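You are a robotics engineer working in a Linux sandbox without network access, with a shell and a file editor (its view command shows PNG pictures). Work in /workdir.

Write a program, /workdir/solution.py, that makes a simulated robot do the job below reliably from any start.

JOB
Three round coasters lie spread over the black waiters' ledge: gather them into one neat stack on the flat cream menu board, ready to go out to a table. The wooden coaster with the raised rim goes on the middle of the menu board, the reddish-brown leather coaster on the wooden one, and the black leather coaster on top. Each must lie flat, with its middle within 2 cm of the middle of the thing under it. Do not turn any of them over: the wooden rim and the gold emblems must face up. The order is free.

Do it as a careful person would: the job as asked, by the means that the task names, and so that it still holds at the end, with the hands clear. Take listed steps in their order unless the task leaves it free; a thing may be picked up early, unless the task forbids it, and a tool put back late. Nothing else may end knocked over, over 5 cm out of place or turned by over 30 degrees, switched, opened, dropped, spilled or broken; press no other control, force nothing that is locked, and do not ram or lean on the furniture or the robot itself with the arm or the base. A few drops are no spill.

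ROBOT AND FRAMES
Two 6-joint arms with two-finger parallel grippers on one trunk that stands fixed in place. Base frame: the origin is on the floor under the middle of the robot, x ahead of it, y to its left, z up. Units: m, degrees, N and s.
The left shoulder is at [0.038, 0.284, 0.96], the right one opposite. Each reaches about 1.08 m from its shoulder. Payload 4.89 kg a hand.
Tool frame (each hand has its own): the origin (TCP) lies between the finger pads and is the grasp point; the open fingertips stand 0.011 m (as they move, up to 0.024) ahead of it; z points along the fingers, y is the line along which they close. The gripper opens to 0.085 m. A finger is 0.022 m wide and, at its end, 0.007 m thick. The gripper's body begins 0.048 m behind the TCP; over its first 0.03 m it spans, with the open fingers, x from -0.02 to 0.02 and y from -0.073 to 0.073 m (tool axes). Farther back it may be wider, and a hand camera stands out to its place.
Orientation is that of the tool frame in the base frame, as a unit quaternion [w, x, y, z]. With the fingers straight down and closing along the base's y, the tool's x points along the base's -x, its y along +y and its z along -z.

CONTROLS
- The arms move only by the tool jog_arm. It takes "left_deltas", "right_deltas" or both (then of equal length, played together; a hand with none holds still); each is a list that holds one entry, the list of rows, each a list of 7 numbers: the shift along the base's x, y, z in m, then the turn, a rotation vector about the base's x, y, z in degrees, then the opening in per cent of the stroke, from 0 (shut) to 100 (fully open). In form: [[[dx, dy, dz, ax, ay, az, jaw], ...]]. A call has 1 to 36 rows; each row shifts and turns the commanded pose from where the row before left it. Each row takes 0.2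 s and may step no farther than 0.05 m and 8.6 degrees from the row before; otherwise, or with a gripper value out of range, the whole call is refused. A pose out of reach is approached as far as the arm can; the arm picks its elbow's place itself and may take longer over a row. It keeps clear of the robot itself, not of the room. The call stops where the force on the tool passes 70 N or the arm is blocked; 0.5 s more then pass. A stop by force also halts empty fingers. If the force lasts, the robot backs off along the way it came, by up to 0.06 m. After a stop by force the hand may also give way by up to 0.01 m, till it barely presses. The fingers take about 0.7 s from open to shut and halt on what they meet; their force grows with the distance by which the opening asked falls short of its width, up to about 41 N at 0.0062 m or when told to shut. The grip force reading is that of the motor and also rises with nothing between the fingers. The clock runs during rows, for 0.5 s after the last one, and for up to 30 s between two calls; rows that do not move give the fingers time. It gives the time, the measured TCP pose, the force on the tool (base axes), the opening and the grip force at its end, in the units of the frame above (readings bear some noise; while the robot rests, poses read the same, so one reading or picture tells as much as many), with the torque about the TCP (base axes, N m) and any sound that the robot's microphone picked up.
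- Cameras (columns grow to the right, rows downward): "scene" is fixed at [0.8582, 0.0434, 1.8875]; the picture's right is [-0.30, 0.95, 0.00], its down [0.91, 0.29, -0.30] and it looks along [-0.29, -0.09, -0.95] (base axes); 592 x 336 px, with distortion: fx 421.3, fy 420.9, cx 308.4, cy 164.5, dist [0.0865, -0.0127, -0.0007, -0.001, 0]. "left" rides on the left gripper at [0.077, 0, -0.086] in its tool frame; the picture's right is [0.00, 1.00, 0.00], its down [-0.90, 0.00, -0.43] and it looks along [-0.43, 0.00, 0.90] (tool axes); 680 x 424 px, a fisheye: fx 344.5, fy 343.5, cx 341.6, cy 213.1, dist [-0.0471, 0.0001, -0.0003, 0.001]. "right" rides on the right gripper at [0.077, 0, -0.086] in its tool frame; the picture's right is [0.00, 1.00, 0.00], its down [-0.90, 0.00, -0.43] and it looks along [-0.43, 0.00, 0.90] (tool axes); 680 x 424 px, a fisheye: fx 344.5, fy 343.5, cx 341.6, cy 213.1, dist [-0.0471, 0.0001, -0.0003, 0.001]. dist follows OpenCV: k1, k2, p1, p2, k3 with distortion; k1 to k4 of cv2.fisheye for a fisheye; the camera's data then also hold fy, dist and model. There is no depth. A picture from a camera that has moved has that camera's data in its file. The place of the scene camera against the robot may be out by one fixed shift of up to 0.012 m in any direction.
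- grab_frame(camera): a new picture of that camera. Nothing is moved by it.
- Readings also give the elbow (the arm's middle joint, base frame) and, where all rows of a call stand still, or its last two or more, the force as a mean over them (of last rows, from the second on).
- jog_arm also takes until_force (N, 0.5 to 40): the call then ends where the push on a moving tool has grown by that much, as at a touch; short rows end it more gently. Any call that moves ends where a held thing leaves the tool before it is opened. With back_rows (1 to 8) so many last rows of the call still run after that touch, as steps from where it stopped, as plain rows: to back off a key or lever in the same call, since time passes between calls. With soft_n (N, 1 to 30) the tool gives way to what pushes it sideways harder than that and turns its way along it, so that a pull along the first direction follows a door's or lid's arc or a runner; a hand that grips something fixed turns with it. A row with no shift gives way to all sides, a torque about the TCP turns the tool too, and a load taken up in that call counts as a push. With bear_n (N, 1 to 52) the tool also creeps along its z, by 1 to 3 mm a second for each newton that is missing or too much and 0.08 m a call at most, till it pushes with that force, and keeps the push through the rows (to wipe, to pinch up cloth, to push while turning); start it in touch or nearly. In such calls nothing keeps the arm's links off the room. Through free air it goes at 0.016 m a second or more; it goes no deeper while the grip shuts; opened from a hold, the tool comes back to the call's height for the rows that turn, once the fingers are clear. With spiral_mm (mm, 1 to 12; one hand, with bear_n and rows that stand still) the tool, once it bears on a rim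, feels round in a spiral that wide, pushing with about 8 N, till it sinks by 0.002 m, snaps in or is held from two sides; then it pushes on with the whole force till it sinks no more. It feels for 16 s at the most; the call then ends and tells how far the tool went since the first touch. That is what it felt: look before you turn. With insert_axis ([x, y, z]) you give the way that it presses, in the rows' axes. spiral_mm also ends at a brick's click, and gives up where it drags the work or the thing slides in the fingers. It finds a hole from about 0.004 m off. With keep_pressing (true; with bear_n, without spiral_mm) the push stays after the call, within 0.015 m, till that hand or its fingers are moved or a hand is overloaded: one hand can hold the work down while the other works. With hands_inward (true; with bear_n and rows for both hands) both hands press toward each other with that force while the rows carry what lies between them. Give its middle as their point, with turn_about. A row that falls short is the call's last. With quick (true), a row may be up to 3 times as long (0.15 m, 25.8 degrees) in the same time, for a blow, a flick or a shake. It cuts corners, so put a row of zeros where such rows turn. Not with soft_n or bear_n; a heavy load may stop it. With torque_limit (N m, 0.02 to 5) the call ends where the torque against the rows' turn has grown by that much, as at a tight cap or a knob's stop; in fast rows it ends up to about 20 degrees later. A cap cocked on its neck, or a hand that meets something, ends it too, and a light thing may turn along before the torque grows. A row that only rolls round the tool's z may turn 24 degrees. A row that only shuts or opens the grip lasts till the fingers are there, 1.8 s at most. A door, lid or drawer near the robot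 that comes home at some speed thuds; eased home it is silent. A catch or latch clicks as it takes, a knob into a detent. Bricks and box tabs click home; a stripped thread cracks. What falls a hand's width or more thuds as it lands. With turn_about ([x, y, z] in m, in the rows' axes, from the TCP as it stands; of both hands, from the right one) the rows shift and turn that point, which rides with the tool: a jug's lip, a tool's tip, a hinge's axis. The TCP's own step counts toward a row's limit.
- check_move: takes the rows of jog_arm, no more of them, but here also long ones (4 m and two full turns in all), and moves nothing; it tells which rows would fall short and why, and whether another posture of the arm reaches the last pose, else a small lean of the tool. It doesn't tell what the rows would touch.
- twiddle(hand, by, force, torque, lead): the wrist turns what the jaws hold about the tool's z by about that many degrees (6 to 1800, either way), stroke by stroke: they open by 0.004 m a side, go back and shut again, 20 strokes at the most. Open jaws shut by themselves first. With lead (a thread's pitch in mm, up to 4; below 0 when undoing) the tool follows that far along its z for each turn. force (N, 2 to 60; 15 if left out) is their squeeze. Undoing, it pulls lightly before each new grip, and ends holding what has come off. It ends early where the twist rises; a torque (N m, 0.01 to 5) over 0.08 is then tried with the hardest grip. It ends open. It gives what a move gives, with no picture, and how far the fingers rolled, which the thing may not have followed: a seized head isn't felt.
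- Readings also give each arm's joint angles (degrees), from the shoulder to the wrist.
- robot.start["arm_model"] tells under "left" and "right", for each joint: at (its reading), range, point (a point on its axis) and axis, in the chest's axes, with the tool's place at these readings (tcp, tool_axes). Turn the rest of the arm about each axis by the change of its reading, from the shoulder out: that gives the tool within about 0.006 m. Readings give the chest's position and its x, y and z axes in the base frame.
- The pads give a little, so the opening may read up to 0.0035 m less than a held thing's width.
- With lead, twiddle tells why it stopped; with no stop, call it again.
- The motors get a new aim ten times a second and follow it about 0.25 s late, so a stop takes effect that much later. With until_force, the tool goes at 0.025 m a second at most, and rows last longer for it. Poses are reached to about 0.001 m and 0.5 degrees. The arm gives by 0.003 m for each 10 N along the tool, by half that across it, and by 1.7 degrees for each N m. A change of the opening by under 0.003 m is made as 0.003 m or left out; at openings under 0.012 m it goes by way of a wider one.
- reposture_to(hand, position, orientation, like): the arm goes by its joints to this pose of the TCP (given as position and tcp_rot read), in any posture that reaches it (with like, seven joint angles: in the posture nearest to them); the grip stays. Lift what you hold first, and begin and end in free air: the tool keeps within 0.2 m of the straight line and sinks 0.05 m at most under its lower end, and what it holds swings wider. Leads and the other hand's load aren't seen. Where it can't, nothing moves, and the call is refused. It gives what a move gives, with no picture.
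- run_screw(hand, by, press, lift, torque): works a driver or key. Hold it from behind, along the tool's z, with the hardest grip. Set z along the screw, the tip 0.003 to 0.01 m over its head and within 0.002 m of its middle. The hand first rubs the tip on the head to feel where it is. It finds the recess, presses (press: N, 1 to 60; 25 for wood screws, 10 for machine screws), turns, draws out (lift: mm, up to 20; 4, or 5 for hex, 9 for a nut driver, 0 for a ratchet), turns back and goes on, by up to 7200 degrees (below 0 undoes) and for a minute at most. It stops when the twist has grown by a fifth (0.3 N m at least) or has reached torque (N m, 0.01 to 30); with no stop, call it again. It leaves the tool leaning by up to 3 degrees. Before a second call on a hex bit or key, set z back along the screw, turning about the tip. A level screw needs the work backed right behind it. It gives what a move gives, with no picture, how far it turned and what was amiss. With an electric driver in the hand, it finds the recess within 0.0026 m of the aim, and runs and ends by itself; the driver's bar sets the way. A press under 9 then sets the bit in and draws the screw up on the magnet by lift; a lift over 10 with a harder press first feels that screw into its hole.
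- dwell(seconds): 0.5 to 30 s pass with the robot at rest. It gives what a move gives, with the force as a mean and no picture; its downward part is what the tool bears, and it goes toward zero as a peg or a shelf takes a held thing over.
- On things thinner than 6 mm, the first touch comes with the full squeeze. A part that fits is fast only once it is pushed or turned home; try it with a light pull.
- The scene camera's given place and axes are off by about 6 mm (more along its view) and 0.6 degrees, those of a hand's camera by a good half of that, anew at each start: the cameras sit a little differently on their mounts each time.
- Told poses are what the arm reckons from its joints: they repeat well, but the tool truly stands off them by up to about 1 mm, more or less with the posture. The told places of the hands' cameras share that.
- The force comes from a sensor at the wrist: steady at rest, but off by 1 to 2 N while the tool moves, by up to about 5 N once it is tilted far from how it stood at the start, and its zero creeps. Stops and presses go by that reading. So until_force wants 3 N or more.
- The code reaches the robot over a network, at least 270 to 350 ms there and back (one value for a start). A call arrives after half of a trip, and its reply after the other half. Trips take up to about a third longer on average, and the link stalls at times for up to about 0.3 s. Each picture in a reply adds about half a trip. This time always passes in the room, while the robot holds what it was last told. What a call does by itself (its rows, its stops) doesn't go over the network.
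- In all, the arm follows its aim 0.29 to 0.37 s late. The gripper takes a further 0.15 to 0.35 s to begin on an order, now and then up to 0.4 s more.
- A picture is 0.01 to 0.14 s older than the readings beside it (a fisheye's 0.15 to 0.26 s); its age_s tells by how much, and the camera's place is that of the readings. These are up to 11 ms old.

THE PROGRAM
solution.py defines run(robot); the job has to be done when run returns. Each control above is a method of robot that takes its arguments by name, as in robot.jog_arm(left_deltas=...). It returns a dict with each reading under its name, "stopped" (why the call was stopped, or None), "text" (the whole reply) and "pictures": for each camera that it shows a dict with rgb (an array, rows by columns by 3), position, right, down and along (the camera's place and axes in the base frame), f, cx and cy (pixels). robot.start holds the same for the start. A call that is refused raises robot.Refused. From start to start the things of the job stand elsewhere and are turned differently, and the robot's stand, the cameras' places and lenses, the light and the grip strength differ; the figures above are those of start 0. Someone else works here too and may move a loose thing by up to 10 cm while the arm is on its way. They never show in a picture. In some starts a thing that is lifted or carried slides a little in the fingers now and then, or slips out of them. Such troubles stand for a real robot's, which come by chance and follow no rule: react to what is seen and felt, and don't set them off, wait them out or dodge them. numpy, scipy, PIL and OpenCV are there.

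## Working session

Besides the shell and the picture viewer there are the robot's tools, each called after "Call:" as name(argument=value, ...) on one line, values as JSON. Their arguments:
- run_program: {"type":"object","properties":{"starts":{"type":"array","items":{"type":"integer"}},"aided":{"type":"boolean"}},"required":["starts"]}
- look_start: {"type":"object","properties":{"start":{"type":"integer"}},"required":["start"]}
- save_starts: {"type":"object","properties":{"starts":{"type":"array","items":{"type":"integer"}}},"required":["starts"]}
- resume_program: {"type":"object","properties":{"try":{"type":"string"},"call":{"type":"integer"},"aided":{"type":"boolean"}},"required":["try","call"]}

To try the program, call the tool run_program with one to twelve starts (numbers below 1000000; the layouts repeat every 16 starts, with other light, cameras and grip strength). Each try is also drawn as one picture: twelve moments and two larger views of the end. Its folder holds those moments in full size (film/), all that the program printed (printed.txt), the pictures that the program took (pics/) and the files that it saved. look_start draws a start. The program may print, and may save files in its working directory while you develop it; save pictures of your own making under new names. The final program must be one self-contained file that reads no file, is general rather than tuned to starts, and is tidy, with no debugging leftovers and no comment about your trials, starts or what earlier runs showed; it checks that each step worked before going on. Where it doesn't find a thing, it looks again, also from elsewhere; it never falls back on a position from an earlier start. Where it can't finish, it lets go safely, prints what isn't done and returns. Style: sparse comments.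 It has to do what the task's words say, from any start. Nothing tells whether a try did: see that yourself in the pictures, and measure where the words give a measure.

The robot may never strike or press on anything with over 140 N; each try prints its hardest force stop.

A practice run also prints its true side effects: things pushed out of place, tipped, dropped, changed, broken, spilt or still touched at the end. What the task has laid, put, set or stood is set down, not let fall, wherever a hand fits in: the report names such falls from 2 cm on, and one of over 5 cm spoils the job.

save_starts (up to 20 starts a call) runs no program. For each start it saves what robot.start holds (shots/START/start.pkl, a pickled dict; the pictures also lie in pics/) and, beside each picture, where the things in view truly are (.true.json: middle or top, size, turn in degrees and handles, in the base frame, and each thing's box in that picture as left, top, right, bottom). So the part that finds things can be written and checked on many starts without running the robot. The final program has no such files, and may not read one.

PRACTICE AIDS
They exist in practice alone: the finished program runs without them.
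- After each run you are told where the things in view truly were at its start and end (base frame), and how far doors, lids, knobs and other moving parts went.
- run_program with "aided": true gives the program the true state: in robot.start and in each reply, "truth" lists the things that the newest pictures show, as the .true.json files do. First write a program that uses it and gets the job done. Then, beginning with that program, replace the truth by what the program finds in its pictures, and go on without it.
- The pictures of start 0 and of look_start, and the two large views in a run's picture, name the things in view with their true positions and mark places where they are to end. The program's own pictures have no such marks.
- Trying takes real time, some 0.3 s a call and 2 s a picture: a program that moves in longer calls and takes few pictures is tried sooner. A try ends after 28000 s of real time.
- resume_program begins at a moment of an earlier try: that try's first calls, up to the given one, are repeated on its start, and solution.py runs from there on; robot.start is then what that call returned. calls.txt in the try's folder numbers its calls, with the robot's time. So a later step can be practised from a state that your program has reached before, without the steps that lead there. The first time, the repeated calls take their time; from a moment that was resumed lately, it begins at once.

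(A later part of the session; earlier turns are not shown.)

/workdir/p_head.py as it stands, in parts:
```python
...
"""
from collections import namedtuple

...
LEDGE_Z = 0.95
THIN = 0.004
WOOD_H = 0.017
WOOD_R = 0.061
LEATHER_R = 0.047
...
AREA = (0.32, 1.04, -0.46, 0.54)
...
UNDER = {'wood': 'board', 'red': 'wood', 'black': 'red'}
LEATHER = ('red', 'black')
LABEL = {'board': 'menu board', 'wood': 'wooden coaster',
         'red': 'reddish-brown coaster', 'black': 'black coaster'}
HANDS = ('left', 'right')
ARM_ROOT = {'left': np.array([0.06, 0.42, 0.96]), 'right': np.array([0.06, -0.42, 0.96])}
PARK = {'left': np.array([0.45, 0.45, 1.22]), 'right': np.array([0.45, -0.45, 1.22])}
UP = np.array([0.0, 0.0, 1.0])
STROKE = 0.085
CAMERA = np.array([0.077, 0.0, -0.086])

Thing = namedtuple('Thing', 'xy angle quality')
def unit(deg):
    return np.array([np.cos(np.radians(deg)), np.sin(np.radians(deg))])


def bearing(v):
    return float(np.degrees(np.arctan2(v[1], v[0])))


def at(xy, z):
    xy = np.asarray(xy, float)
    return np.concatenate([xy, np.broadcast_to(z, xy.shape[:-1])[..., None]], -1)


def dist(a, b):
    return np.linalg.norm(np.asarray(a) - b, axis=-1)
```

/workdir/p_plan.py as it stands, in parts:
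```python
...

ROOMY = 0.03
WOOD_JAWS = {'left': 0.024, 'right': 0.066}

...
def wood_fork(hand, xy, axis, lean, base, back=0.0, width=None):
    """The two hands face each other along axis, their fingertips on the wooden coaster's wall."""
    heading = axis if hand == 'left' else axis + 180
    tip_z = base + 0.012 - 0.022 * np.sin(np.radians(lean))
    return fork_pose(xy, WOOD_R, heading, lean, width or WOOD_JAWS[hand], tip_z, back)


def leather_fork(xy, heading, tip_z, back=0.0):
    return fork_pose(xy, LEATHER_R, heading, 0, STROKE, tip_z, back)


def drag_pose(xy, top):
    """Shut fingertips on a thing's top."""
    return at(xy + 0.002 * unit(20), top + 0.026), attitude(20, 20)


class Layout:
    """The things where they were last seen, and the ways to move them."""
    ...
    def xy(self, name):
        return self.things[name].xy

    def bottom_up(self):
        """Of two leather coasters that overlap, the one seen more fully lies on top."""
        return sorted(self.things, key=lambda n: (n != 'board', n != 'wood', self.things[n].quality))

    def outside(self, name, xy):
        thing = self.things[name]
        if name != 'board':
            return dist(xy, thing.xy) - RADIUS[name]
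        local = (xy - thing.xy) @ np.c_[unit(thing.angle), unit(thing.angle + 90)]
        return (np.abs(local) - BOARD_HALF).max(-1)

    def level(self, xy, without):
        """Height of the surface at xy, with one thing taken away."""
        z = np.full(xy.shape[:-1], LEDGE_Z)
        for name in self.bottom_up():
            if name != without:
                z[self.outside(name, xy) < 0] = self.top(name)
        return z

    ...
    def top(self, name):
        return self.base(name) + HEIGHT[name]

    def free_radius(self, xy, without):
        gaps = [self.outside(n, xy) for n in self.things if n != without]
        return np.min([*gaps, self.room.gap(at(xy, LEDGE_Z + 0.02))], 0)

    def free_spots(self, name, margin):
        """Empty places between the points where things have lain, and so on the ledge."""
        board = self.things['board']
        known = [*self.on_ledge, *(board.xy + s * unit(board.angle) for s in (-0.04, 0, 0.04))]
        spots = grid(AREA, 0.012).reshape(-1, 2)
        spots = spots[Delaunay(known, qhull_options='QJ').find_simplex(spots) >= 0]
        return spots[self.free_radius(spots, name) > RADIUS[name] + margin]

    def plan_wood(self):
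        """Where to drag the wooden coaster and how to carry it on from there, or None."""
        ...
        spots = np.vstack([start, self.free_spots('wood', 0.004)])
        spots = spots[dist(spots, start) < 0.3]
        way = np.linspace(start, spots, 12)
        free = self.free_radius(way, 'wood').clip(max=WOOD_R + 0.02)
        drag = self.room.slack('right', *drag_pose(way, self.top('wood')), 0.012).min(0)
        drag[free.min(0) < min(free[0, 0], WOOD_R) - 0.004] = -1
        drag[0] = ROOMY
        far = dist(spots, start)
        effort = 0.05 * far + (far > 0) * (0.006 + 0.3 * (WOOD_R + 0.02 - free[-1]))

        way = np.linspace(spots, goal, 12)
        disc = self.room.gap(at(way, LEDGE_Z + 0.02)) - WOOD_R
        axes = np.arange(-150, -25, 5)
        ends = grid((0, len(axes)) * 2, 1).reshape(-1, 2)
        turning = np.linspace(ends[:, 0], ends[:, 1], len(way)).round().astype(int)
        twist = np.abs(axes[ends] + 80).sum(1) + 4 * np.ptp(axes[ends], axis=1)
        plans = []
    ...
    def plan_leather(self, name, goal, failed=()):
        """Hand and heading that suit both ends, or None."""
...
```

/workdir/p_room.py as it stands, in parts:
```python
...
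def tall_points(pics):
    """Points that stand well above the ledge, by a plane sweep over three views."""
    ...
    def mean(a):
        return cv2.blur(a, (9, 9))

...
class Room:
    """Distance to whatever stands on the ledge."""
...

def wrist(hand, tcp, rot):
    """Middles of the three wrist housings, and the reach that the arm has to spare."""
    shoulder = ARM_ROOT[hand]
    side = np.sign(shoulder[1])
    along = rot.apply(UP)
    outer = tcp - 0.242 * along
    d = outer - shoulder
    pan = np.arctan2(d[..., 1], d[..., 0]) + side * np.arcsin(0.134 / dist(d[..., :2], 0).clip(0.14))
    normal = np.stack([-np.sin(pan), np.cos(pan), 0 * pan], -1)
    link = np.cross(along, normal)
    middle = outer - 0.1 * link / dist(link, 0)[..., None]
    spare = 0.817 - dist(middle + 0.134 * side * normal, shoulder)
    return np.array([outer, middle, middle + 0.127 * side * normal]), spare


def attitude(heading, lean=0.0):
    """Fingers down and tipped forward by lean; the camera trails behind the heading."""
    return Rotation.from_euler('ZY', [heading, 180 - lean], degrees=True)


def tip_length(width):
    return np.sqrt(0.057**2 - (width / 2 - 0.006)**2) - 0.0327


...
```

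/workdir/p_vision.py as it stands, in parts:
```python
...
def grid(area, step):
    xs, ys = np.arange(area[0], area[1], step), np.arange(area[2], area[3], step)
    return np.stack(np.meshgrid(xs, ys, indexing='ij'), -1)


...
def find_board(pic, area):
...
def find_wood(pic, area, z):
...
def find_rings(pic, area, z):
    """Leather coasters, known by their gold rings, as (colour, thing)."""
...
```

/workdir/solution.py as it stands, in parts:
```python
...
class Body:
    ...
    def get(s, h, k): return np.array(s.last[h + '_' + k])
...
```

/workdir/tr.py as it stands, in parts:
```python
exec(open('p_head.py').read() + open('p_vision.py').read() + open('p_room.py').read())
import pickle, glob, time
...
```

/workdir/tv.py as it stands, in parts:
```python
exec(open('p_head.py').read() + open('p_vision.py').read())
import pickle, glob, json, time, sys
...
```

```bash
cd /workdir && python3 - <<'E'
s=open('p_room.py').read()
s=s.replace('''

def wrist(hand''','''
    def route(self, hand, start, goal):
        """Poses from start to goal, bowed up or aside as far as the room asks."""
        angles = np.array([heading_and_lean(rot) for _, rot in (start, goal)])
        count = max(3, dist(start[0], goal[0]) / 0.03, np.ptp(angles, axis=0).max() / 6)
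        t = np.linspace(0, 1, int(count) + 2)[1:, None]
        rots = [attitude(*a) for a in angles[0] + t * (angles[1] - angles[0])]
        bows = np.vstack([at(grid((-0.2, 0.11, -0.1, 0.11), 0.05).reshape(-1, 2), z)
                          for z in (0, 0.06, 0.12)])
        tcps = (start[0] + t * (goal[0] - start[0]))[:, None] + (4 * t * (1 - t))[:, None] * bows
        slack = np.min([self.slack(hand, tcp, rot, STROKE) for tcp, rot in zip(tcps, rots)], 0)
        best = np.argmax(slack.clip(max=ROOMY) - 0.03 * dist(bows, 0))
        return list(zip(tcps[:, best], rots))

    def viewpoint(self, xy, turn):
        """A hand and a pose for it from which its camera sees xy well."""
        views = []
        for back, height, lean in ((0.13, 0.27, 0), (0.19, 0.28, 8), (0.27, 0.31, 16)):
            for hand in HANDS if xy[1] > -0.11 else HANDS[::-1]:
                heading = bearing(xy - ARM_ROOT[hand][:2]) + turn
                pose = camera_pose(at(xy - back * unit(heading), LEDGE_Z + height), heading, lean)
                views.append((min(self.slack(hand, *pose, STROKE), ROOMY), hand, pose))
        return max(views, key=lambda v: v[0])[1:]


def wrist(hand''')
s=s.replace('''

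def tip_length''','''

def heading_and_lean(rot):
    across = rot.apply([0, 1, 0])
    heading = bearing([across[1], -across[0]])
    return heading, np.degrees(np.arcsin(rot.apply(UP)[:2] @ unit(heading)))


def camera_pose(position, heading, lean):
    rot = attitude(heading, lean)
    return position - rot.apply(CAMERA), rot


def tip_length''')
open('p_room.py','w').write(s)

s=open('p_plan.py').read()
s=s.replace("ROOMY = 0.03\n","")
s=s.replace('''    def free_radius(''','''    def update(self, found, centre):
        """Take in what one picture showed; the things near centre are seen best."""
        old = dict(self.things)
        for name, thing in old.items():
            if dist(thing.xy, centre) < 0.09:
                self.things[name] = thing._replace(quality=0)
        if {'wood', 'black'} <= found.keys() and 'red' not in found and {'wood', 'red'} <= old.keys():
            offset = old['red'].xy - old['wood'].xy
            covered = Thing(found['wood'].xy + offset, 0, 0)
            if dist(offset, 0) < 0.03 and dist(covered.xy, found['black'].xy) < LEATHER_R:
                found['red'] = covered
        for name, thing in found.items():
            if name not in old or dist(thing.xy, centre) < 0.09 or dist(thing.xy, old[name].xy) > 0.02:
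                self.things[name] = thing

    def skim(self, name, start, goal):
        """Points for a carried leather coaster, just above whatever it passes."""
        way = np.linspace(start, goal, int(dist(start, goal) / 0.012) + 2)
        z = np.max([np.where(self.outside(n, way) < 0.09, self.top(n), LEDGE_Z)
                    for n in self.things if n != name], 0)
        return at(way, z + 0.01)

    def free_radius(''')
open('p_plan.py','w').write(s)
s=open('p_head.py').read()
s=s.replace("STROKE = 0.085\n","STROKE = 0.085\nROOMY = 0.03\n").replace("import namedtuple","import Counter, defaultdict, namedtuple")
open('p_head.py','w').write(s)

s=open('p_vision.py').read()
s=s.rstrip('\n')+'''


def detect(pic, area):
    """All four things as far as the picture shows them, each with the height taken for its top."""
    z = LEDGE_Z + WOOD_H
    found = {'board': (find_board(pic, area), LEDGE_Z + THIN), 'wood': (find_wood(pic, area, z), z)}
    for name, thing in sorted(find_rings(pic, area, z), key=lambda ring: ring[1].quality):
        found[name] = thing, z
    found = {name: pair for name, pair in found.items() if pair[0]}
    return found


'''
open('p_vision.py','w').write(s)
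E
grep -n "def \|^class " p_vision.py p_room.py p_plan.py | head -60; cat tv.py | head -50
```

```text
p_vision.py:3:def project(pic, points):
p_vision.py:29:def sample(pic, points, image=None):
p_vision.py:35:def grid(area, step):
p_vision.py:40:def brightness(rgb):
p_vision.py:44:def redness(rgb):
p_vision.py:48:def pixel_size(pic, xy):
p_vision.py:52:def peaks(score, count, floor):
p_vision.py:57:def band_mean(image, seen, band):
p_vision.py:66:def fit_outline(pic, outline, response, params):
p_vision.py:99:def circle_outline(pic, z, radius, wall=0.0):
p_vision.py:103:    def outline(p):
p_vision.py:110:def board_outline(p):
p_vision.py:123:def colour_at(pic, xy, z, inner, outer):
p_vision.py:129:def radii(step):
p_vision.py:133:def find_board(pic, area):
p_vision.py:147:    def edge(rgb, n):
p_vision.py:160:def find_wood(pic, area, z):
p_vision.py:168:    def edge(rgb, n):
p_vision.py:182:def find_rings(pic, area, z):
p_vision.py:194:    def ridge(rgb, n):
p_vision.py:209:def detect(pic, area):
p_room.py:3:def tall_points(pics):
p_room.py:12:    def mean(a):
p_room.py:15:    def view(i, scale):
p_room.py:33:class Room:
p_room.py:39:    def __init__(self, points):
p_room.py:52:    def gap(self, points):
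p_room.py:56:    def slack(self, hand, tcp, rot, width):
p_room.py:67:    def route(self, hand, start, goal):
p_room.py:80:    def viewpoint(self, xy, turn):
p_room.py:91:def wrist(hand, tcp, rot):
p_room.py:106:def attitude(heading, lean=0.0):
p_room.py:111:def heading_and_lean(rot):
p_room.py:117:def camera_pose(position, heading, lean):
p_room.py:122:def tip_length(width):
p_room.py:126:def fork_pose(xy, radius, heading, lean, width, tip_z, back=0.0):
p_plan.py:8:def wood_fork(hand, xy, axis, lean, base, back=0.0, width=None):
p_plan.py:15:def leather_fork(xy, heading, tip_z, back=0.0):
p_plan.py:19:def drag_pose(xy, top):
p_plan.py:24:class Layout:
p_plan.py:27:    def __init__(self):
p_plan.py:32:    def xy(self, name):
p_plan.py:35:    def bottom_up(self):
p_plan.py:39:    def outside(self, name, xy):
p_plan.py:46:    def level(self, xy, without):
p_plan.py:54:    def base(self, name):
p_plan.py:60:    def top(self, name):
p_plan.py:63:    def update(self, found, centre):
p_plan.py:78:    def skim(self, name, start, goal):
p_plan.py:85:    def free_radius(self, xy, without):
p_plan.py:89:    def free_spots(self, name, margin):
p_plan.py:97:    def plan_wood(self):
p_plan.py:129:    def plan_leather(self, name, goal, failed=()):
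exec(open('p_head.py').read() + open('p_vision.py').read())
import pickle, glob, json, time, sys
DEBUG = [0]
def data():
    for s in sorted(glob.glob('shots/*'), key=lambda s: int(s.split('/')[1])):
        st = pickle.load(open(s + '/start.pkl', 'rb'))
        T = sum([json.load(open(f'{s}/pics/000_{c}.true.json'))['things'] for c in st['pictures']], [])
        for c, p in st['pictures'].items(): yield f'{s}/{c}', p, T
    for f in sorted(glob.glob('runs/*/log.pkl')):
        log = pickle.load(open(f, 'rb'))
        for k, (tag, pics, T) in enumerate(log):
            for c, p in pics.items(): yield f'{f[5:-8]}/{k}{tag}/{c}', p, T
def vis_share(p, c, r):
    return project(p, at(np.array(c[:2]) + unit(np.arange(0, 360, 10)).T * r, c[2]))[2].mean()
if __name__ == '__main__':
  rows = []; errs = {}; t0 = time.time(); n = 0
  for name, p, T in data():
    n += 1
    T = list({(t['name'], tuple(t['centre'])): t for t in T}.values())
    del DEBUG[1:]
    res = {'menu board': [find_board(p, AREA)], 'wooden coaster': [find_wood(p, AREA, 0.967)], 'coaster': [t for _, t in find_rings(p, AREA, 0.954)]}
    for k, fs in res.items():
        fs = [f for f in fs if f]; ts = [t for t in T if t['name'] == k]
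        for f in fs:
            e = min([dist(f.xy, t['centre'][:2]) for t in ts], default=9)
            if e > (0.04 if 'scene' in name else 0.015): print('FALSE', name, k, f, round(e, 3))
            else: errs.setdefault((k, 'scene' in name), []).append(e)
        for t in ts:
            v = vis_share(p, t['centre'], 0.08 if 'menu' in k else 0.05)
            if v > 0.8 and not any(dist(f.xy, t['centre'][:2]) < 0.04 for f in fs): print('MISS', name, k, t['centre'], round(v, 2), 'range', dist(t['centre'], p['position']).round(2))
    for q, fr, sh, face, ring in DEBUG[1:]:
        ts = [t for t in T if t['name'] == 'coaster' and dist(q[:2], t['centre'][:2]) < 0.035]
        rows.append((name, len(ts), fr, sh, q[2], face, ring))
  for k, e in errs.items(): print(k, len(e), np.mean(e).round(4), np.max(e).round(4))
  print((time.time() - t0) / n)
  pickle.dump(rows, open('v/rows.pkl', 'wb'))
```

```bash
cd /workdir && python3 - <<'E'
s=open('p_vision.py').read()
s=s[:s.index("def detect(")]
open('p_vision.py','w').write(s)

s=open('p_plan.py').read()
a=s.index("    def update("); b=s.index("    def skim(")
s=s[:a]+'''    def locate(self, pic, centre=None):
        """The things that a picture shows round centre, each at the height of what it lies on."""
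        area = AREA if centre is None else (centre[:, None] + (-0.2, 0.2)).ravel()
        wood_z = LEDGE_Z + WOOD_H
        ring_z = LEDGE_Z + THIN if centre is None else np.clip(self.level(centre), LEDGE_Z + THIN, wood_z)
        found = dict(sorted(find_rings(pic, area, ring_z), key=lambda ring: ring[1].quality),
                     board=find_board(pic, area), wood=find_wood(pic, area, wood_z))
        found = {name: thing for name, thing in found.items() if thing}
        pile = Layout({**self.unseen(), **found})
        eye = np.asarray(pic['position'])
        for name, thing in found.items():
            taken = {'board': LEDGE_Z + THIN, 'wood': wood_z}.get(name, ring_z)
            scale = (eye[2] - pile.top(name)) / (eye[2] - taken)
            found[name] = thing._replace(xy=eye[:2] + (thing.xy - eye[:2]) * scale)
        return found

    def unseen(self):
        return {name: thing._replace(quality=0) for name, thing in self.things.items()}

    def update(self, pic, centre):
        """Take in a close picture; gives the names of the things that it accounts for."""
        found, old = self.locate(pic, centre), self.things
        if 'wood' in found and self.wood_set_at is not None:
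            # The hands know better than the camera where they set the wooden coaster down.
            wood = found['wood'].xy
            if dist(wood, self.wood_set_at) < 0.012:
                found.update({n: t._replace(xy=t.xy + self.wood_set_at - wood)
                              for n, t in found.items() if dist(t.xy, wood) < WOOD_R})
        if found.keys() >= {'wood', 'black'} and 'red' not in found:
            offset = old['red'].xy - old['wood'].xy
            covered = Thing(found['wood'].xy + offset, 0, 0)
            if dist(offset, 0) < 0.03 and dist(covered.xy, found['black'].xy) < LEATHER_R:
                found['red'] = covered
        self.things = self.unseen()
        for name, thing in found.items():
            if dist(thing.xy, centre) < 0.09 or dist(thing.xy, old[name].xy) > 0.02:
                self.things[name] = thing
        return found.keys()

'''+s[b:]
s=s.replace('''    def __init__(self):
        self.things = {}
        self.on_ledge = []
        self.room = Room(np.zeros((0, 3)))
''','''    def __init__(self, things, room=None):
        self.things, self.room = things, room
        self.on_ledge = []
        self.wood_set_at = None
''')
s=s.replace("def level(self, xy, without):","def level(self, xy, without=None):").replace('"""Height of the surface at xy, with one thing taken away."""','"""Height of the surface at xy, perhaps with one thing taken away."""')
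s=s.replace("key=lambda n: (n != 'board', n != 'wood', self.things[n].quality))","\n                      key=lambda n: (n != 'board', n != 'wood', self.things[n].quality, n == 'black'))").replace("sorted(self.things, \n","sorted(self.things,\n")
open('p_plan.py','w').write(s)
E
cat > p_job.py <<'E'
# ---------------------------------------------------------------- motion

class Miss(Exception):
    """A step did not work; it may when tried again."""


class Stuck(Exception):
    """The job cannot go on."""


class Body:
    def __init__(self, robot):
        self.robot, self.last = robot, robot.start
        self.jaws = dict.fromkeys(HANDS, STROKE)

    def read(self, hand, key):
        return np.array(self.last[f'{hand}_{key}'])

    def pose(self, hand):
        w, *xyz = self.read(hand, 'tcp_rot')
        return self.read(hand, 'position'), Rotation.from_quat([*xyz, w])

    def picture(self, camera):
        return self.robot.grab_frame(camera=camera)['pictures'][camera]

    def follow(self, paths, step, until_force=None):
        """Play the steps between each hand's poses, hands together; gives why it stopped early."""
        rows = {hand: [] for hand in paths}
        for i in range(1, len(next(iter(paths.values())))):
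            legs = {hand: np.r_[p[i][0] - p[i - 1][0], (p[i][1] * p[i - 1][1].inv()).as_rotvec(degrees=True)]
                    for hand, p in paths.items()}
            count = 1 + int(max(max(dist(leg[:3], 0) / step, dist(leg[3:], 0) / 8) for leg in legs.values()))
            for hand, leg in legs.items():
                rows[hand] += [leg / count] * count
        rows = {hand: [[*map(float, row), 100 * self.jaws[hand] / STROKE] for row in (*r, np.zeros(6))]
                for hand, r in rows.items()}
        guard = {'until_force': until_force} if until_force else {}
        for i in range(0, len(next(iter(rows.values()))), 36):
            self.last = self.robot.jog_arm(**{f'{h}_deltas': [r[i:i + 36]] for h, r in rows.items()}, **guard)
            if self.last['stopped']:
                return self.last['stopped']
        return None

    def move(self, poses, step, until_force=None):
        return self.follow({hand: [self.pose(hand), pose] for hand, pose in poses.items()}, step, until_force)

    def shift(self, shifts, step, until_force=None):
        still = Rotation.identity()
        return self.follow({hand: [(np.zeros(3), still), (d, still)] for hand, d in shifts.items()},
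                           step, until_force)

    def grip(self, widths):
        self.jaws.update(widths)
        self.shift({hand: np.zeros(3) for hand in widths}, 1)

    def ahead(self, hand):
        return at(unit(heading_and_lean(self.pose(hand)[1])[0]), 0)

    def pinching(self, hand):
        return self.read(hand, 'grasp_force') > 6 and self.read(hand, 'opening') > 0.07

    def squeeze(self):
        """Force with which the two hands press against each other."""
        return -np.mean([self.read(hand, 'force') @ self.ahead(hand) for hand in HANDS])


# ---------------------------------------------------------------- the job

LOOKOUTS = (('left', (0.46, 0.20, 1.37), -20), ('right', (0.50, -0.20, 1.37), 10),
            ('left', (0.32, 0.12, 1.30), -10), ('left', (0.62, 0.34, 1.37), -40),
            ('right', (0.62, -0.32, 1.37), 30), ('right', (0.42, -0.06, 1.30), 30))
MOST_TRIES = 9


class Job:
    def __init__(self, robot):
        self.body = Body(robot)
        self.layout = Layout({}, Room(np.zeros((0, 3))))
        self.holding = ()
        self.tries = Counter()
        self.failed_headings = defaultdict(list)
        self.done = set()

    def work(self):
        self.survey()
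        while name := self.misplaced():
            self.tries[name] += 1
            if self.tries[name] > MOST_TRIES:
                raise Stuck(f'the {LABEL[name]} did not get to its place')
            try:
                self.advance(name)
            except Miss as miss:
                print(f'{LABEL[name]}: {miss}; looking again')
            self.let_go()

    def misplaced(self):
        """The lowest coaster that is not on the middle of the thing meant to be under it."""
        seen = self.look('board')
        self.done, accepted = set(), self.done
        for name, under in UNDER.items():
            allowed = 0.015 if name in accepted or self.tries[name] > 2 else 0.009
            if name not in seen or dist(self.layout.xy(name), self.layout.xy(under)) > allowed:
                return name
            self.done.add(name)
        return None

    def advance(self, name):
        layout = self.layout
        self.look(name)
        goal = layout.xy(UNDER[name])
        for other in layout.bottom_up()[::-1]:
            if other in LEATHER and self.in_the_way(other, name, goal):
                self.look(other)
                return self.set_aside(other)
        return self.place_wood() if name == 'wood' else self.place_leather(name, goal, UNDER[name])

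    def in_the_way(self, other, name, goal):
        layout = self.layout
        if name == 'wood':
            riding = layout.outside('wood', layout.xy(other)) < -0.04
            return not riding and min(layout.outside(other, np.array([goal, layout.xy('wood')]))) < WOOD_R
        return name == 'red' and other == 'black' and layout.outside(other, goal) < WOOD_R

    # -- getting about and looking

    def travel(self, hand, pose):
        body = self.body
        start = body.pose(hand)
        if dist(start[0], pose[0]) > 0.003 or (start[1].inv() * pose[1]).magnitude() > 0.02:
            stopped = body.follow({hand: [start, *self.layout.room.route(hand, start, pose)]}, 0.045)
            if stopped or dist(body.pose(hand)[0], pose[0]) > 0.03:
                print(f'the {hand} hand fell short of its way')

    def park(self, *hands):
        for hand in hands:
            self.travel(hand, (PARK[hand], attitude(0)))

    def travel_alone(self, hand, pose):
        self.park(*(h for h in HANDS if h != hand))
        self.travel(hand, pose)

    def survey(self):
        layout, pictures = self.layout, self.body.robot.start['pictures']
        for camera in ('scene', *HANDS):
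            layout.things.update(layout.locate(pictures[camera]))
        for name in LABEL:
            if name not in layout.things:
                self.search(name)
        wood, board = layout.xy('wood'), layout.xy('board')
        eye = np.array([max(wood[0], board[0]) - 0.22, (wood[1] + board[1]) / 2 - 0.08, 1.38])
        views = []
        for side in (0, 0.04, 0.08):
            self.travel_alone('right', camera_pose(eye + (0, side, 0), 10, 22))
            views.append(self.body.picture('right'))
        layout.room = Room(tall_points(views))
        layout.on_ledge = [thing.xy for thing in layout.things.values()]

    def search(self, name):
        self.park(*HANDS)
        for camera, eye, heading in (('scene', None, None), *LOOKOUTS):
            if eye:
                self.travel_alone(camera, camera_pose(np.array(eye), heading, 0))
            found = self.layout.locate(self.body.picture(camera))
            if name in found:
                self.layout.things[name] = found[name]
                return
        raise Stuck(f'the {LABEL[name]} is nowhere to be seen')

    def look(self, name):
        """See a thing from close by; gives the names of all that the picture accounts for."""
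        layout = self.layout
        for attempt, turn in enumerate((0, 35, -35, 70, 0)):
            centre = layout.xy(name)
            hand, pose = layout.room.viewpoint(centre, turn)
            self.travel_alone(hand, pose)
            seen = layout.update(self.body.picture(hand), centre)
            if name in seen and dist(layout.xy(name), centre) < 0.06:
                return seen
            if name not in seen and attempt % 2 == 0:
                self.search(name)
        raise Stuck(f'the {LABEL[name]} cannot be made out from close by')

    def confirm(self, name, *hands):
        """A last look from the hands, just before they go down."""
        before = self.layout.xy(name)
        for hand in hands:
            if name in self.layout.update(self.body.picture(hand), before):
                if dist(self.layout.xy(name), before) < 0.015:
                    return
                break
        raise Miss('it is no longer where it was')

    def watch(self, name):
        """Gives a function that tells how far the scene camera has since seen a thing move."""
        def place():
            return self.layout.locate(self.body.picture('scene'), centre).get(name)

        def drift():
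            now = place() if first else None
            return now.xy - first.xy if now and dist(now.xy, first.xy) > 0.012 else np.zeros(2)

        centre = self.layout.xy(name)
        first = place()
        return drift

    def let_go(self):
        """Lower what is held till it rests, then open, back away and rise."""
        body = self.body
        if self.holding:
            drop = min(body.pose(h)[0][2] for h in self.holding) - LEDGE_Z - 0.009
            body.shift(dict.fromkeys(self.holding, -drop * UP), 0.002, until_force=3.5)
            self.holding = ()
        low = [h for h in HANDS if body.pose(h)[0][2] < LEDGE_Z + 0.075]
        if low:
            body.shift(dict.fromkeys(low, 0.001 * UP), 0.002)
        body.grip(dict.fromkeys(HANDS, STROKE))
        if low:
            body.shift({h: 0.002 * UP - 0.009 * body.ahead(h) for h in low}, 0.004)
            body.shift({h: (LEDGE_Z + 0.08 - body.pose(h)[0][2]) * UP for h in low}, 0.02)

    # -- the wooden coaster

    def place_wood(self):
        layout = self.layout
        for drag_cost in (0.006, 0.02, 0.04):
            carry = layout.plan_wood(drag_cost)
            if carry is None:
                raise Miss('there is no room for both hands')
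            if dist(carry.spot, layout.xy('wood')) == 0:
                drift = self.watch('board')
                self.carry_wood(carry, *self.grip_wood(carry), drift)
                return
            self.drag_wood(carry.spot)
            self.look('wood')
        raise Miss('it does not follow the finger')

    def drag_wood(self, spot):
        body, layout = self.body, self.layout
        top = layout.top('wood')
        self.travel_alone('right', drag_pose(layout.xy('wood') - 0.03 * unit(20), top + 0.06))
        self.confirm('wood', 'right')
        body.grip({'right': 0})
        wood = layout.xy('wood')
        early = body.move({'right': drag_pose(wood, top + 0.008)}, 0.01, until_force=5)
        if early or not body.shift({'right': -0.013 * UP}, 0.002, until_force=4):
            raise Miss('its top is not felt where it should be')
        body.shift({'right': -0.002 * UP}, 0.002)
        body.shift({'right': at(spot - wood, 0)}, 0.007)
        body.shift({'right': 0.012 * UP}, 0.004)
        layout.things['wood'] = layout.things['wood']._replace(xy=spot)
        self.let_go()

    def grip_wood(self, carry):
        """Clamp it between the hands; gives its place and the squeeze that was read without it."""
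        body, layout = self.body, self.layout
        base, wide = layout.base('wood'), 0.076

        def fork(hand, height, back, width=None):
            return wood_fork(hand, layout.xy('wood'), carry.first_axis, carry.lean, base + height, back, width)

        self.travel('right', fork('right', 0.055, 0.012, wide))
        self.travel('left', fork('left', 0.055, 0.02))
        self.confirm('wood', 'right', 'left')
        body.grip({'left': WOOD_JAWS['left'], 'right': wide})
        poses = {'left': fork('left', 0, 0.022), 'right': fork('right', 0, 0.012, wide)}
        if body.move(poses, 0.005, until_force=5):
            raise Miss('a finger met something on the way down')
        idle = body.squeeze()

        # Pushing it a little and narrowing the fingers centres it in the right hand.
        body.move({'right': fork('right', 0, -0.006, wide)}, 0.003)
        body.jaws['right'] = WOOD_JAWS['right'] + 0.003
        body.move({'right': fork('right', 0, -0.009)}, 0.001)
        if not body.shift({'left': 0.026 * body.ahead('left')}, 0.002, until_force=4):
            raise Miss('it is not between the hands')
        body.jaws['right'] = WOOD_JAWS['right']
        body.shift({h: 0.004 * body.ahead(h) for h in HANDS}, 0.002)
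        self.holding = HANDS
        body.shift(dict.fromkeys(HANDS, 0.012 * UP), 0.004)
        return self.held_wood(carry.first_axis, carry.lean, idle), idle

    def held_wood(self, axis, lean, idle):
        if self.body.squeeze() - idle < 4:
            raise Miss('it slipped from between the hands')
        return np.mean([self.body.pose(h)[0] - wood_fork(h, np.zeros(2), axis, lean, 0)[0] for h in HANDS], 0)[:2]

    def carry_wood(self, carry, here, idle, drift):
        layout, axis = self.layout, carry.first_axis
        goal = layout.xy('board')
        for _ in range(3):
            count = int(dist(here, goal) / 0.02) + 2
            way = list(zip(np.linspace(here, goal, count), np.linspace(axis, carry.last_axis, count)))
            self.body.follow({h: [wood_fork(h, xy, a, carry.lean, 0) for xy, a in way] for h in HANDS}, 0.008)
            axis = carry.last_axis
            here = self.held_wood(axis, carry.lean, idle)
            layout.things['wood'] = layout.things['wood']._replace(xy=here)
            goal = layout.xy('board') + drift()
            slack = min(layout.room.slack(h, *wood_fork(h, goal, axis, carry.lean, LEDGE_Z), STROKE)
                        for h in HANDS)
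            if dist(here, goal) < 0.003 or slack < 0.01:
                break
        layout.wood_set_at = here

    # -- the leather coasters

    def set_aside(self, name, towards=None):
        layout = self.layout
        spots = layout.free_spots(name, 0.03)
        spots = spots[dist(spots, layout.xy('board')) > 0.14]
        towards = layout.xy(name) if towards is None else towards
        for spot in spots[np.argsort(dist(spots, towards))][:40:4]:
            if layout.plan_leather(name, spot):
                return self.place_leather(name, spot)
        raise Miss('there is no free place for the ' + LABEL[name])

    def place_leather(self, name, goal, onto=None):
        body, layout = self.body, self.layout
        plan = layout.plan_leather(name, goal, self.failed_headings[name])
        if plan is None:
            return self.set_aside(name, goal)
        hand, heading = plan
        drift = self.watch('wood') if onto else lambda: 0
        self.failed_headings[name].append(heading)
        self.pinch(name, hand, heading)
        self.failed_headings[name].clear()

        reach = at(0.029 * unit(heading), -tip_length(0.081))
        target = goal
        for short in (0.16, 0, 0):
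            tcp, rot = body.pose(hand)
            way = layout.skim(name, (tcp + reach)[:2], target)
            way = way[(dist(way[:, :2], target) >= short) | (np.arange(len(way)) == 0)]
            body.follow({hand: [(tcp, rot), *((p - reach, rot) for p in way)]}, 0.013)
            here = (body.pose(hand)[0] + reach)[:2]
            layout.things[name] = layout.things[name]._replace(xy=here)
            if not body.pinching(hand):
                self.holding = ()
                raise Miss('it slipped from the fingers')
            moved, target = goal + drift() - target, goal + drift()
            if dist(here, target) < 0.003:
                break

    def pinch(self, name, hand, heading):
        body, layout = self.body, self.layout
        base = layout.base(name)
        self.travel_alone(hand, leather_fork(layout.xy(name), heading, base + 0.055, 0.014))
        self.confirm(name, hand)
        if body.move({hand: leather_fork(layout.xy(name), heading, base + 0.007, 0.014)}, 0.005, until_force=5):
            raise Miss('a finger met something on the way down')
        landed = self.touch_down(hand, base)
        body.shift({hand: 0.025 * body.ahead(hand)}, 0.002, until_force=10)
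        if not landed:
            self.touch_down(hand, base)
        body.grip({hand: 0.0805})
        if not body.pinching(hand):
            raise Miss('the fingers did not catch it')
        self.holding = (hand,)

    def touch_down(self, hand, base):
        """Bring the open fingertips just clear of the surface; tells whether they felt it."""
        body = self.body
        level = base + tip_length(STROKE)
        touched = body.shift({hand: (level - 0.0025 - body.pose(hand)[0][2]) * UP}, 0.002, until_force=4)
        body.shift({hand: (0.0003 if touched else 0.003) * UP}, 0.002)
        return bool(touched)


def run(robot):
    job = Job(robot)
    try:
        job.work()
    except (Stuck, robot.Refused) as trouble:
        print(f'Giving up: {trouble}.')
    job.let_go()
    job.park(*HANDS)
    for name, under in UNDER.items():
        print(f'{"Done" if name in job.done else "NOT done"}: the {LABEL[name]} on the {LABEL[under]}.')
E
python3 - <<'E'
s=open('/workdir/p_plan.py').read()
s=s.replace("def plan_wood(self):","def plan_wood(self, drag_cost):").replace("(0.006 + 0.3 *","(drag_cost + 0.3 *")
open('/workdir/p_plan.py','w').write(s)
E
cat > p_debug.py <<'E'


import pickle, time
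_LOG = []
def _fmt(v): return np.array2string(np.asarray(v, float), precision=4, suppress_small=True, separator=',').replace(' ', '')
_follow = Body.follow
def follow(self, paths, step, until_force=None):
    import sys
    r = _follow(self, paths, step, until_force)
    f = sys._getframe(1)
    while f.f_code.co_name in ('move', 'shift', 'grip'): f = f.f_back
    msg = f'{self.last["time_s"]:.0f} {f.f_code.co_name}:{f.f_lineno} ' + ' | '.join(f'{h[0]} {_fmt(self.read(h, "position"))} F{_fmt(self.read(h, "force").round(1))} Tz{self.read(h, "torque")[2]:.2f} o{self.read(h, "opening")} g{self.read(h, "grasp_force")}' for h in paths) + (f' STOP {r[:60]}' if r else '')
    _OUT.write(msg + '\n'); _OUT.flush()
    return r
Body.follow = follow
def picture(self, camera):
    r = self.robot.grab_frame(camera=camera)
    _LOG.append((camera, r['pictures'], r.get('truth')))
    if r.get('truth'): _OUT.write('   truth ' + ' '.join(f'{t["name"][:4]}{_fmt(t["centre"])}' + (f'tilt{t["tilt"]}' if t['tilt'] else '') for t in r['truth'] if t['name'] in ('wooden coaster', 'menu board', 'coaster')) + '\n')
    return r['pictures'][camera]
Body.picture = picture
_locate = Layout.locate
def locate(self, pic, centre=None):
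    r = _locate(self, pic, centre)
    _OUT.write(f'   pic{len(_LOG) - 1} {_LOG[-1][0] if _LOG else ""} ' + ' '.join(f'{n}{_fmt(t.xy.round(3))}q{t.quality:.2f}' for n, t in r.items()) + '\n')
    return r
Layout.locate = locate
_run = run
def run(robot):
    global _OUT
    _OUT = open('trace.txt', 'w')
    try: _run(robot)
    finally:
        _OUT.close(); pickle.dump(_LOG, open('pics.pkl', 'wb'))
E
cat > build.sh <<'E'
#!/bin/bash
cd /workdir; cat p_head.py p_vision.py p_room.py p_plan.py p_job.py $@ > solution.py; python3 -m py_compile solution.py && wc -l solution.py
E
chmod +x build.sh; ./build.sh p_debug.py; python3 -m pyflakes solution.py 2>&1 | head
```

```text
984 solution.py
python3.13: No module named pyflakes
```

Call:
run_program(starts=[5], aided=true)

```text
start 5: the program ran to its end; ended at 333 s after 155 calls; force stops 0; side effects: none; picture: runs/012_start5/film.png
truly, at the start (base frame, m): wooden coaster middle [0.811, -0.121, 0.958], turned -106.0 degrees; menu board middle [0.668, 0.039, 0.952], turned 45.0 degrees; coaster middle [0.747, 0.177, 0.952], turned -26.0 degrees; coaster middle [0.78, 0.322, 0.952], turned -128.0 degrees
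truly, at the end (base frame, m): wooden coaster middle [0.673, 0.036, 0.962], turned -106.0 degrees; menu board middle [0.668, 0.039, 0.952], turned 45.0 degrees; coaster middle [0.671, 0.038, 0.973], turned 5.0 degrees; coaster middle [0.667, 0.04, 0.977], turned -126.0 degrees
wooden coaster: it slipped from between the hands; looking again
reddish-brown coaster: the fingers did not catch it; looking again
reddish-brown coaster: the fingers did not catch it; looking again
Done: the wooden coaster on the menu board.
Done: the reddish-brown coaster on the wooden coaster.
Done: the black coaster on the reddish-brown coaster.
```

```bash
cd /workdir && wc -l p_*.py; ls runs/012_start5; grep -v "let_go\|travel" runs/012_start5/trace.txt | cut -c1-230 | head -120
```

```text
   34 p_debug.py
   57 p_head.py
  377 p_job.py
  175 p_plan.py
  133 p_room.py
  208 p_vision.py
  984 total
calls.txt
film
film.png
pics
pics.pkl
printed.txt
solution.py
trace.txt
   pic-1  black[0.777,0.315]q1.00 red[0.745,0.171]q1.00 board[0.669,0.032]q1.00 wood[0.813,-0.124]q0.89
   pic-1  black[0.782,0.322]q0.77
   pic-1  red[0.743,0.17]q0.42 board[0.666,0.033]q0.56
   truth wood[0.811,-0.121,0.958] menu[0.668,0.039,0.952] coas[0.747,0.177,0.952] coas[0.78,0.322,0.952]
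   truth wood[0.811,-0.121,0.958] menu[0.668,0.039,0.952] coas[0.747,0.177,0.952] coas[0.78,0.322,0.952]
   truth wood[0.811,-0.121,0.958] menu[0.668,0.039,0.952] coas[0.747,0.177,0.952] coas[0.78,0.322,0.952]
   truth wood[0.811,-0.121,0.958] menu[0.668,0.039,0.952] coas[0.747,0.177,0.952] coas[0.78,0.322,0.952]
   pic3 left red[0.749,0.175]q1.00 board[0.671,0.038]q1.00 wood[0.815,-0.125]q0.76
   truth wood[0.811,-0.121,0.958] menu[0.668,0.039,0.952] coas[0.747,0.177,0.952] coas[0.78,0.322,0.952]
   pic4 right board[0.669,0.035]q1.00 wood[0.809,-0.124]q1.00
   truth wood[0.811,-0.121,0.958] menu[0.668,0.039,0.952] coas[0.747,0.177,0.952] coas[0.78,0.322,0.952]
   pic5 scene red[0.745,0.171]q1.00 board[0.669,0.032]q1.00 wood[0.814,-0.13]q0.89
   truth wood[0.811,-0.121,0.958] menu[0.668,0.039,0.952] coas[0.747,0.177,0.952] coas[0.78,0.322,0.952]
   pic6 right wood[0.813,-0.123]q0.87
46 grip_wood:837 l [0.7915,-0.029,1.0369] F[0.1,0.4,0.5] Tz0.01 o0.024 g0.1 | r [0.8226,-0.1967,1.0286] F[-1.4,-0.8,-0.5] Tz-0.06 o0.0764 g0.1
50 grip_wood:839 l [0.7963,-0.0255,0.9833] F[-0.3,0.5,0.6] Tz0.03 o0.024 g0.1 | r [0.8264,-0.1957,0.9737] F[-0.7,-0.5,0.] Tz-0.03 o0.076 g0.2
52 grip_wood:844 r [0.8229,-0.1783,0.9734] F[-2.3,-0.7,-1.] Tz-0.09 o0.0764 g0.0
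54 grip_wood:846 r [0.8227,-0.1791,0.9759] F[-1.3,-0.8,-0.5] Tz-0.06 o0.0692 g0.0
57 grip_wood:847 l [0.8001,-0.0448,0.9835] F[-1.4,1.,0.4] Tz0.02 o0.0244 g0.6 STOP stopped in row 12 (left hand): the force on the tool changed
60 grip_wood:850 l [0.8007,-0.0444,0.9832] F[-1.5,3.8,0.8] Tz-0.04 o0.0244 g0.3 | r [0.8245,-0.1816,0.9784] F[-0.7,-4.7,1.8] Tz-0.02 o0.0656 g5.4 STOP stopped in row 4 (right hand): the held thing left the tool;
62 grip_wood:852 l [0.8003,-0.0458,0.9953] F[-0.6,0.5,0.2] Tz0.03 o0.024 g0.1 | r [0.8247,-0.18,0.9891] F[-1.6,-0.4,-1.1] Tz-0.07 o0.0664 g0.1
   truth wood[0.813,-0.12,0.958] menu[0.668,0.039,0.952] coas[0.747,0.177,0.952] coas[0.78,0.322,0.952]
   pic7 left red[0.749,0.175]q1.00 board[0.671,0.038]q1.00 wood[0.816,-0.124]q0.70
   truth wood[0.813,-0.12,0.958] menu[0.668,0.039,0.952] coas[0.747,0.177,0.952] coas[0.78,0.322,0.952]
   pic8 right board[0.669,0.035]q1.00 wood[0.81,-0.123]q1.00
   truth wood[0.813,-0.12,0.958] menu[0.668,0.039,0.952] coas[0.747,0.177,0.952] coas[0.78,0.322,0.952]
   pic9 scene red[0.745,0.171]q1.00 board[0.669,0.032]q1.00 wood[0.814,-0.123]q0.81
   truth wood[0.813,-0.12,0.958] menu[0.668,0.039,0.952] coas[0.747,0.177,0.952] coas[0.78,0.322,0.952]
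   pic10 right wood[0.815,-0.121]q0.87
102 grip_wood:837 l [0.7942,-0.0271,1.0361] F[-0.4,0.2,0.6] Tz0.03 o0.0244 g0.1 | r [0.8238,-0.1964,1.0288] F[-2.2,-0.7,-0.7] Tz-0.09 o0.0764 g0.0
106 grip_wood:839 l [0.7977,-0.0244,0.9823] F[-0.5,-0.1,1.2] Tz0.04 o0.0244 g0.1 | r [0.827,-0.1941,0.9736] F[-1.4,-0.3,-0.6] Tz-0.04 o0.0764 g0.0
108 grip_wood:844 r [0.8249,-0.1763,0.9727] F[-1.4,-0.5,0.2] Tz-0.06 o0.0764 g0.1
111 grip_wood:846 r [0.8244,-0.1781,0.9763] F[-1.6,-0.7,-0.6] Tz-0.07 o0.0696 g0.1
114 grip_wood:847 l [0.8015,-0.0449,0.9823] F[-0.7,1.2,0.6] Tz0.00 o0.0244 g0.4 STOP stopped in row 14 (left hand): the force on the tool changed
116 grip_wood:850 l [0.8022,-0.0438,0.9823] F[-2.4,11.6,1.3] Tz-0.11 o0.0244 g0.7 | r [0.8253,-0.1799,0.9768] F[0.4,-11.2,2.] Tz-0.01 o0.0664 g6.2
118 grip_wood:852 l [0.8025,-0.0441,0.9934] F[-2.3,11.6,-0.5] Tz-0.13 o0.0244 g0.1 | r [0.8259,-0.1801,0.9889] F[0.9,-11.7,-0.4] Tz0.05 o0.0664 g5.6
126 carry_wood:866 l [0.6562,0.1107,0.9937] F[-2.,13.,0.3] Tz-0.13 o0.0244 g0.1 | r [0.6803,-0.0248,0.9878] F[0.4,-13.7,-0.8] Tz0.16 o0.0668 g6.1
   truth wood[0.668,0.038,0.97] menu[0.668,0.039,0.952] coas[0.747,0.177,0.952] coas[0.78,0.322,0.952]
   pic11 scene red[0.746,0.171]q1.00 wood[0.668,0.032]q0.69
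   truth wood[0.669,0.038,0.962] menu[0.668,0.039,0.952] coas[0.747,0.177,0.952] coas[0.78,0.322,0.952]
   pic12 left red[0.749,0.175]q1.00 board[0.671,0.038]q0.76 wood[0.672,0.037]q0.97
   truth wood[0.669,0.038,0.962] menu[0.668,0.039,0.952] coas[0.747,0.177,0.952] coas[0.78,0.322,0.952]
   pic13 left black[0.783,0.321]q1.00 red[0.749,0.177]q1.00 board[0.671,0.038]q0.56 wood[0.671,0.037]q0.75
   truth wood[0.669,0.038,0.962] menu[0.668,0.039,0.952] coas[0.747,0.177,0.952] coas[0.78,0.322,0.952]
   pic14 scene red[0.746,0.171]q1.00 board[0.669,0.032]q0.76 wood[0.669,0.031]q0.78
   truth wood[0.669,0.038,0.962] menu[0.668,0.039,0.952] coas[0.747,0.177,0.952] coas[0.78,0.322,0.952]
   pic15 left red[0.749,0.178]q1.00 wood[0.672,0.039]q0.76
154 pinch:921 l [0.7037,0.1786,0.9681] F[-0.2,0.,1.] Tz0.04 o0.0852 g0.1
157 touch_down:936 l [0.7038,0.1783,0.9612] F[-0.5,0.4,1.9] Tz0.03 o0.0852 g0.4 STOP stopped in row 6 (left hand): the force on the tool changed 
158 touch_down:937 l [0.7038,0.1783,0.9613] F[-0.3,0.6,2.] Tz0.03 o0.0852 g0.2
162 pinch:924 l [0.7287,0.1783,0.9613] F[-0.7,0.,0.3] Tz0.00 o0.0852 g0.1
164 pinch:927 l [0.7285,0.1785,0.9628] F[0.,-0.1,2.7] Tz0.00 o0.0812 g0.1 STOP stopped in row 2 (left hand): the held thing left the tool; 
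   truth wood[0.669,0.038,0.962] menu[0.668,0.039,0.952] coas[0.763,0.179,0.952] coas[0.78,0.322,0.952]
   pic16 left red[0.765,0.178]q0.88 board[0.671,0.038]q0.76 wood[0.672,0.037]q0.96
   truth wood[0.669,0.038,0.962] menu[0.668,0.039,0.952] coas[0.763,0.179,0.952] coas[0.78,0.322,0.952]
   pic17 left black[0.783,0.321]q1.00 red[0.765,0.179]q1.00 board[0.671,0.039]q0.58 wood[0.671,0.037]q0.82
   truth wood[0.669,0.038,0.962] menu[0.668,0.039,0.952] coas[0.763,0.179,0.952] coas[0.78,0.322,0.952]
   pic18 scene red[0.761,0.173]q1.00 board[0.669,0.032]q0.78 wood[0.669,0.031]q0.74
   truth wood[0.669,0.038,0.962] menu[0.668,0.039,0.952] coas[0.763,0.179,0.952] coas[0.78,0.322,0.952]
   pic19 left black[0.783,0.321]q1.00 red[0.765,0.179]q1.00 wood[0.67,0.034]q0.62
185 pinch:921 l [0.7268,0.201,0.9696] F[-0.2,-0.1,0.8] Tz0.04 o0.0852 g0.1
187 touch_down:936 l [0.7266,0.2011,0.9611] F[-0.1,-0.3,1.1] Tz0.05 o0.0852 g0.8 STOP stopped in row 7 (left hand): the force on the tool changed 
188 touch_down:937 l [0.7266,0.201,0.9611] F[-0.4,-0.1,1.] Tz0.04 o0.0852 g0.5
192 pinch:924 l [0.7484,0.188,0.9612] F[-0.7,-0.2,0.9] Tz0.00 o0.0852 g0.4
194 pinch:927 l [0.7484,0.1878,0.9628] F[-1.2,0.,3.5] Tz0.02 o0.0812 g3.7
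   truth wood[0.669,0.038,0.962] menu[0.668,0.039,0.952] coas[0.777,0.172,0.952] coas[0.78,0.322,0.952]
   pic20 left red[0.779,0.17]q0.75 board[0.671,0.038]q0.76 wood[0.672,0.037]q0.97
   truth wood[0.669,0.038,0.962] menu[0.668,0.039,0.952] coas[0.777,0.172,0.952] coas[0.78,0.322,0.952]
   pic21 left black[0.783,0.321]q1.00 red[0.78,0.171]q1.00 board[0.671,0.039]q0.65 wood[0.671,0.037]q0.93
   truth wood[0.669,0.038,0.962] menu[0.668,0.039,0.952] coas[0.777,0.172,0.952] coas[0.78,0.322,0.952]
   pic22 scene red[0.776,0.166]q1.00 board[0.669,0.032]q0.78 wood[0.67,0.032]q0.70
   truth wood[0.669,0.038,0.962] menu[0.668,0.039,0.952] coas[0.777,0.172,0.952] coas[0.78,0.322,0.952]
   pic23 left red[0.779,0.175]q1.00 wood[0.671,0.042]q0.48
215 pinch:921 l [0.74,0.1525,0.9682] F[-0.2,-0.2,1.1] Tz0.04 o0.0852 g0.2
218 touch_down:936 l [0.7404,0.152,0.9611] F[-0.2,-0.1,1.6] Tz0.03 o0.0852 g0.4 STOP stopped in row 6 (left hand): the force on the tool changed 
219 touch_down:937 l [0.7404,0.152,0.9611] F[0.,0.3,1.6] Tz0.04 o0.0852 g0.3
223 pinch:924 l [0.7623,0.1652,0.9616] F[-0.3,-0.6,0.4] Tz0.02 o0.0852 g0.0
224 pinch:927 l [0.7623,0.165,0.9616] F[0.,-0.4,1.7] Tz0.00 o0.0852 g21.6
226 place_leather:906 l [0.7474,0.1477,0.9722] F[0.,0.4,0.2] Tz0.01 o0.0852 g21.8
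   truth wood[0.669,0.038,0.962] menu[0.668,0.039,0.952] coas[0.772,0.162,0.962] coas[0.78,0.322,0.952]
   pic24 scene board[0.669,0.032]q0.70 wood[0.669,0.032]q0.74
   truth wood[0.669,0.038,0.962] menu[0.668,0.039,0.952] coas[0.772,0.162,0.962] coas[0.78,0.322,0.952]
   pic25 scene board[0.669,0.032]q0.70 wood[0.669,0.032]q0.73
232 place_leather:906 l [0.6439,0.0226,0.9935] F[0.4,0.3,0.4] Tz0.01 o0.0852 g21.5
   truth wood[0.669,0.038,0.962] menu[0.668,0.039,0.952] coas[0.669,0.037,0.984] coas[0.78,0.322,0.952]
   pic26 scene board[0.67,0.033]q0.62
   truth wood[0.669,0.038,0.962] menu[0.668,0.039,0.952] coas[0.669,0.037,0.984] coas[0.78,0.322,0.952]
   pic27 scene board[0.67,0.033]q0.62
   truth wood[0.67,0.036,0.962] menu[0.668,0.039,0.952] coas[0.695,0.047,0.973] coas[0.78,0.322,0.952]
   pic28 left red[0.698,0.046]q0.99 board[0.671,0.038]q0.73 wood[0.673,0.034]q0.72
   truth wood[0.67,0.036,0.962] menu[0.668,0.039,0.952] coas[0.695,0.047,0.973] coas[0.78,0.322,0.952]
   pic29 left red[0.697,0.046]q1.00 board[0.671,0.038]q0.68 wood[0.673,0.035]q0.72
   truth wood[0.67,0.036,0.962] menu[0.668,0.039,0.952] coas[0.695,0.047,0.973] coas[0.78,0.322,0.952]
   pic30 scene red[0.696,0.041]q0.88
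   truth wood[0.67,0.036,0.962] menu[0.668,0.039,0.952] coas[0.695,0.047,0.973] coas[0.78,0.322,0.952]
   pic31 left red[0.697,0.049]q1.00 board[0.67,0.041]q0.52 wood[0.673,0.038]q0.56
258 pinch:921 l [0.6517,0.0335,0.9883] F[0.1,-0.3,0.6] Tz0.02 o0.0848 g0.0
261 touch_down:936 l [0.6515,0.0336,0.9822] F[-0.2,0.1,1.2] Tz0.04 o0.0848 g0.5 STOP stopped in row 6 (left hand): the force on the tool changed 
262 touch_down:937 l [0.6515,0.0336,0.9822] F[-0.2,0.3,1.5] Tz0.04 o0.0848 g0.4
266 pinch:924 l [0.6754,0.0415,0.9826] F[-0.7,-0.1,0.6] Tz0.02 o0.0852 g0.2
268 pinch:927 l [0.6756,0.0414,0.9829] F[-0.4,0.2,1.5] Tz0.02 o0.0844 g18.4
269 place_leather:906 l [0.6748,0.0417,0.9929] F[0.2,-0.1,-0.3] Tz0.00 o0.0844 g18.8
271 place_leather:906 l [0.6421,0.0277,0.9939] F[0.,-0.1,0.4] Tz0.03 o0.0844 g18.6
   truth wood[0.673,0.036,0.962] menu[0.668,0.039,0.952] coas[0.671,0.038,0.973] coas[0.78,0.322,0.952]
   pic32 left red[0.673,0.037]q1.00 board[0.671,0.038]q0.75 wood[0.676,0.035]q0.94
   truth wood[0.673,0.036,0.962] menu[0.668,0.039,0.952] coas[0.671,0.038,0.973] coas[0.78,0.322,0.952]
   pic33 left black[0.783,0.322]q1.00
   truth wood[0.673,0.036,0.962] menu[0.668,0.039,0.952] coas[0.671,0.038,0.973] coas[0.78,0.322,0.952]
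   pic34 scene red[0.672,0.031]q1.00 board[0.669,0.032]q0.77 wood[0.677,0.032]q0.80
   truth wood[0.673,0.036,0.962] menu[0.668,0.039,0.952] coas[0.671,0.038,0.973] coas[0.78,0.322,0.952]
   pic35 left black[0.783,0.323]q1.00
295 pinch:921 l [0.7378,0.3226,0.9679] F[0.,-0.5,0.8] Tz0.02 o0.0852 g0.1
297 touch_down:936 l [0.7378,0.3227,0.961] F[-0.5,-0.1,1.7] Tz0.02 o0.0852 g0.0 STOP stopped in row 6 (left hand): the force on the tool changed 
298 touch_down:937 l [0.7378,0.3227,0.961] F[-0.3,-0.1,1.4] Tz0.03 o0.0852 g0.0
302 pinch:924 l [0.7626,0.3224,0.9614] F[-0.6,-0.4,0.4] Tz0.02 o0.0852 g0.1
304 pinch:927 l [0.7626,0.3224,0.9619] F[-0.9,-0.6,0.5] Tz0.01 o0.0852 g19.6
307 place_leather:906 l [0.7048,0.1917,0.972] F[-0.1,0.6,-0.1] Tz0.01 o0.0852 g18.5
   truth wood[0.673,0.036,0.962] menu[0.668,0.039,0.952] coas[0.671,0.038,0.973] coas[0.734,0.192,0.962]
   pic36 scene red[0.672,0.031]q1.00 board[0.669,0.032]q0.77 wood[0.676,0.031]q0.78
   truth wood[0.673,0.036,0.962] menu[0.668,0.039,0.952] coas[0.671,0.038,0.973] coas[0.734,0.192,0.962]
```

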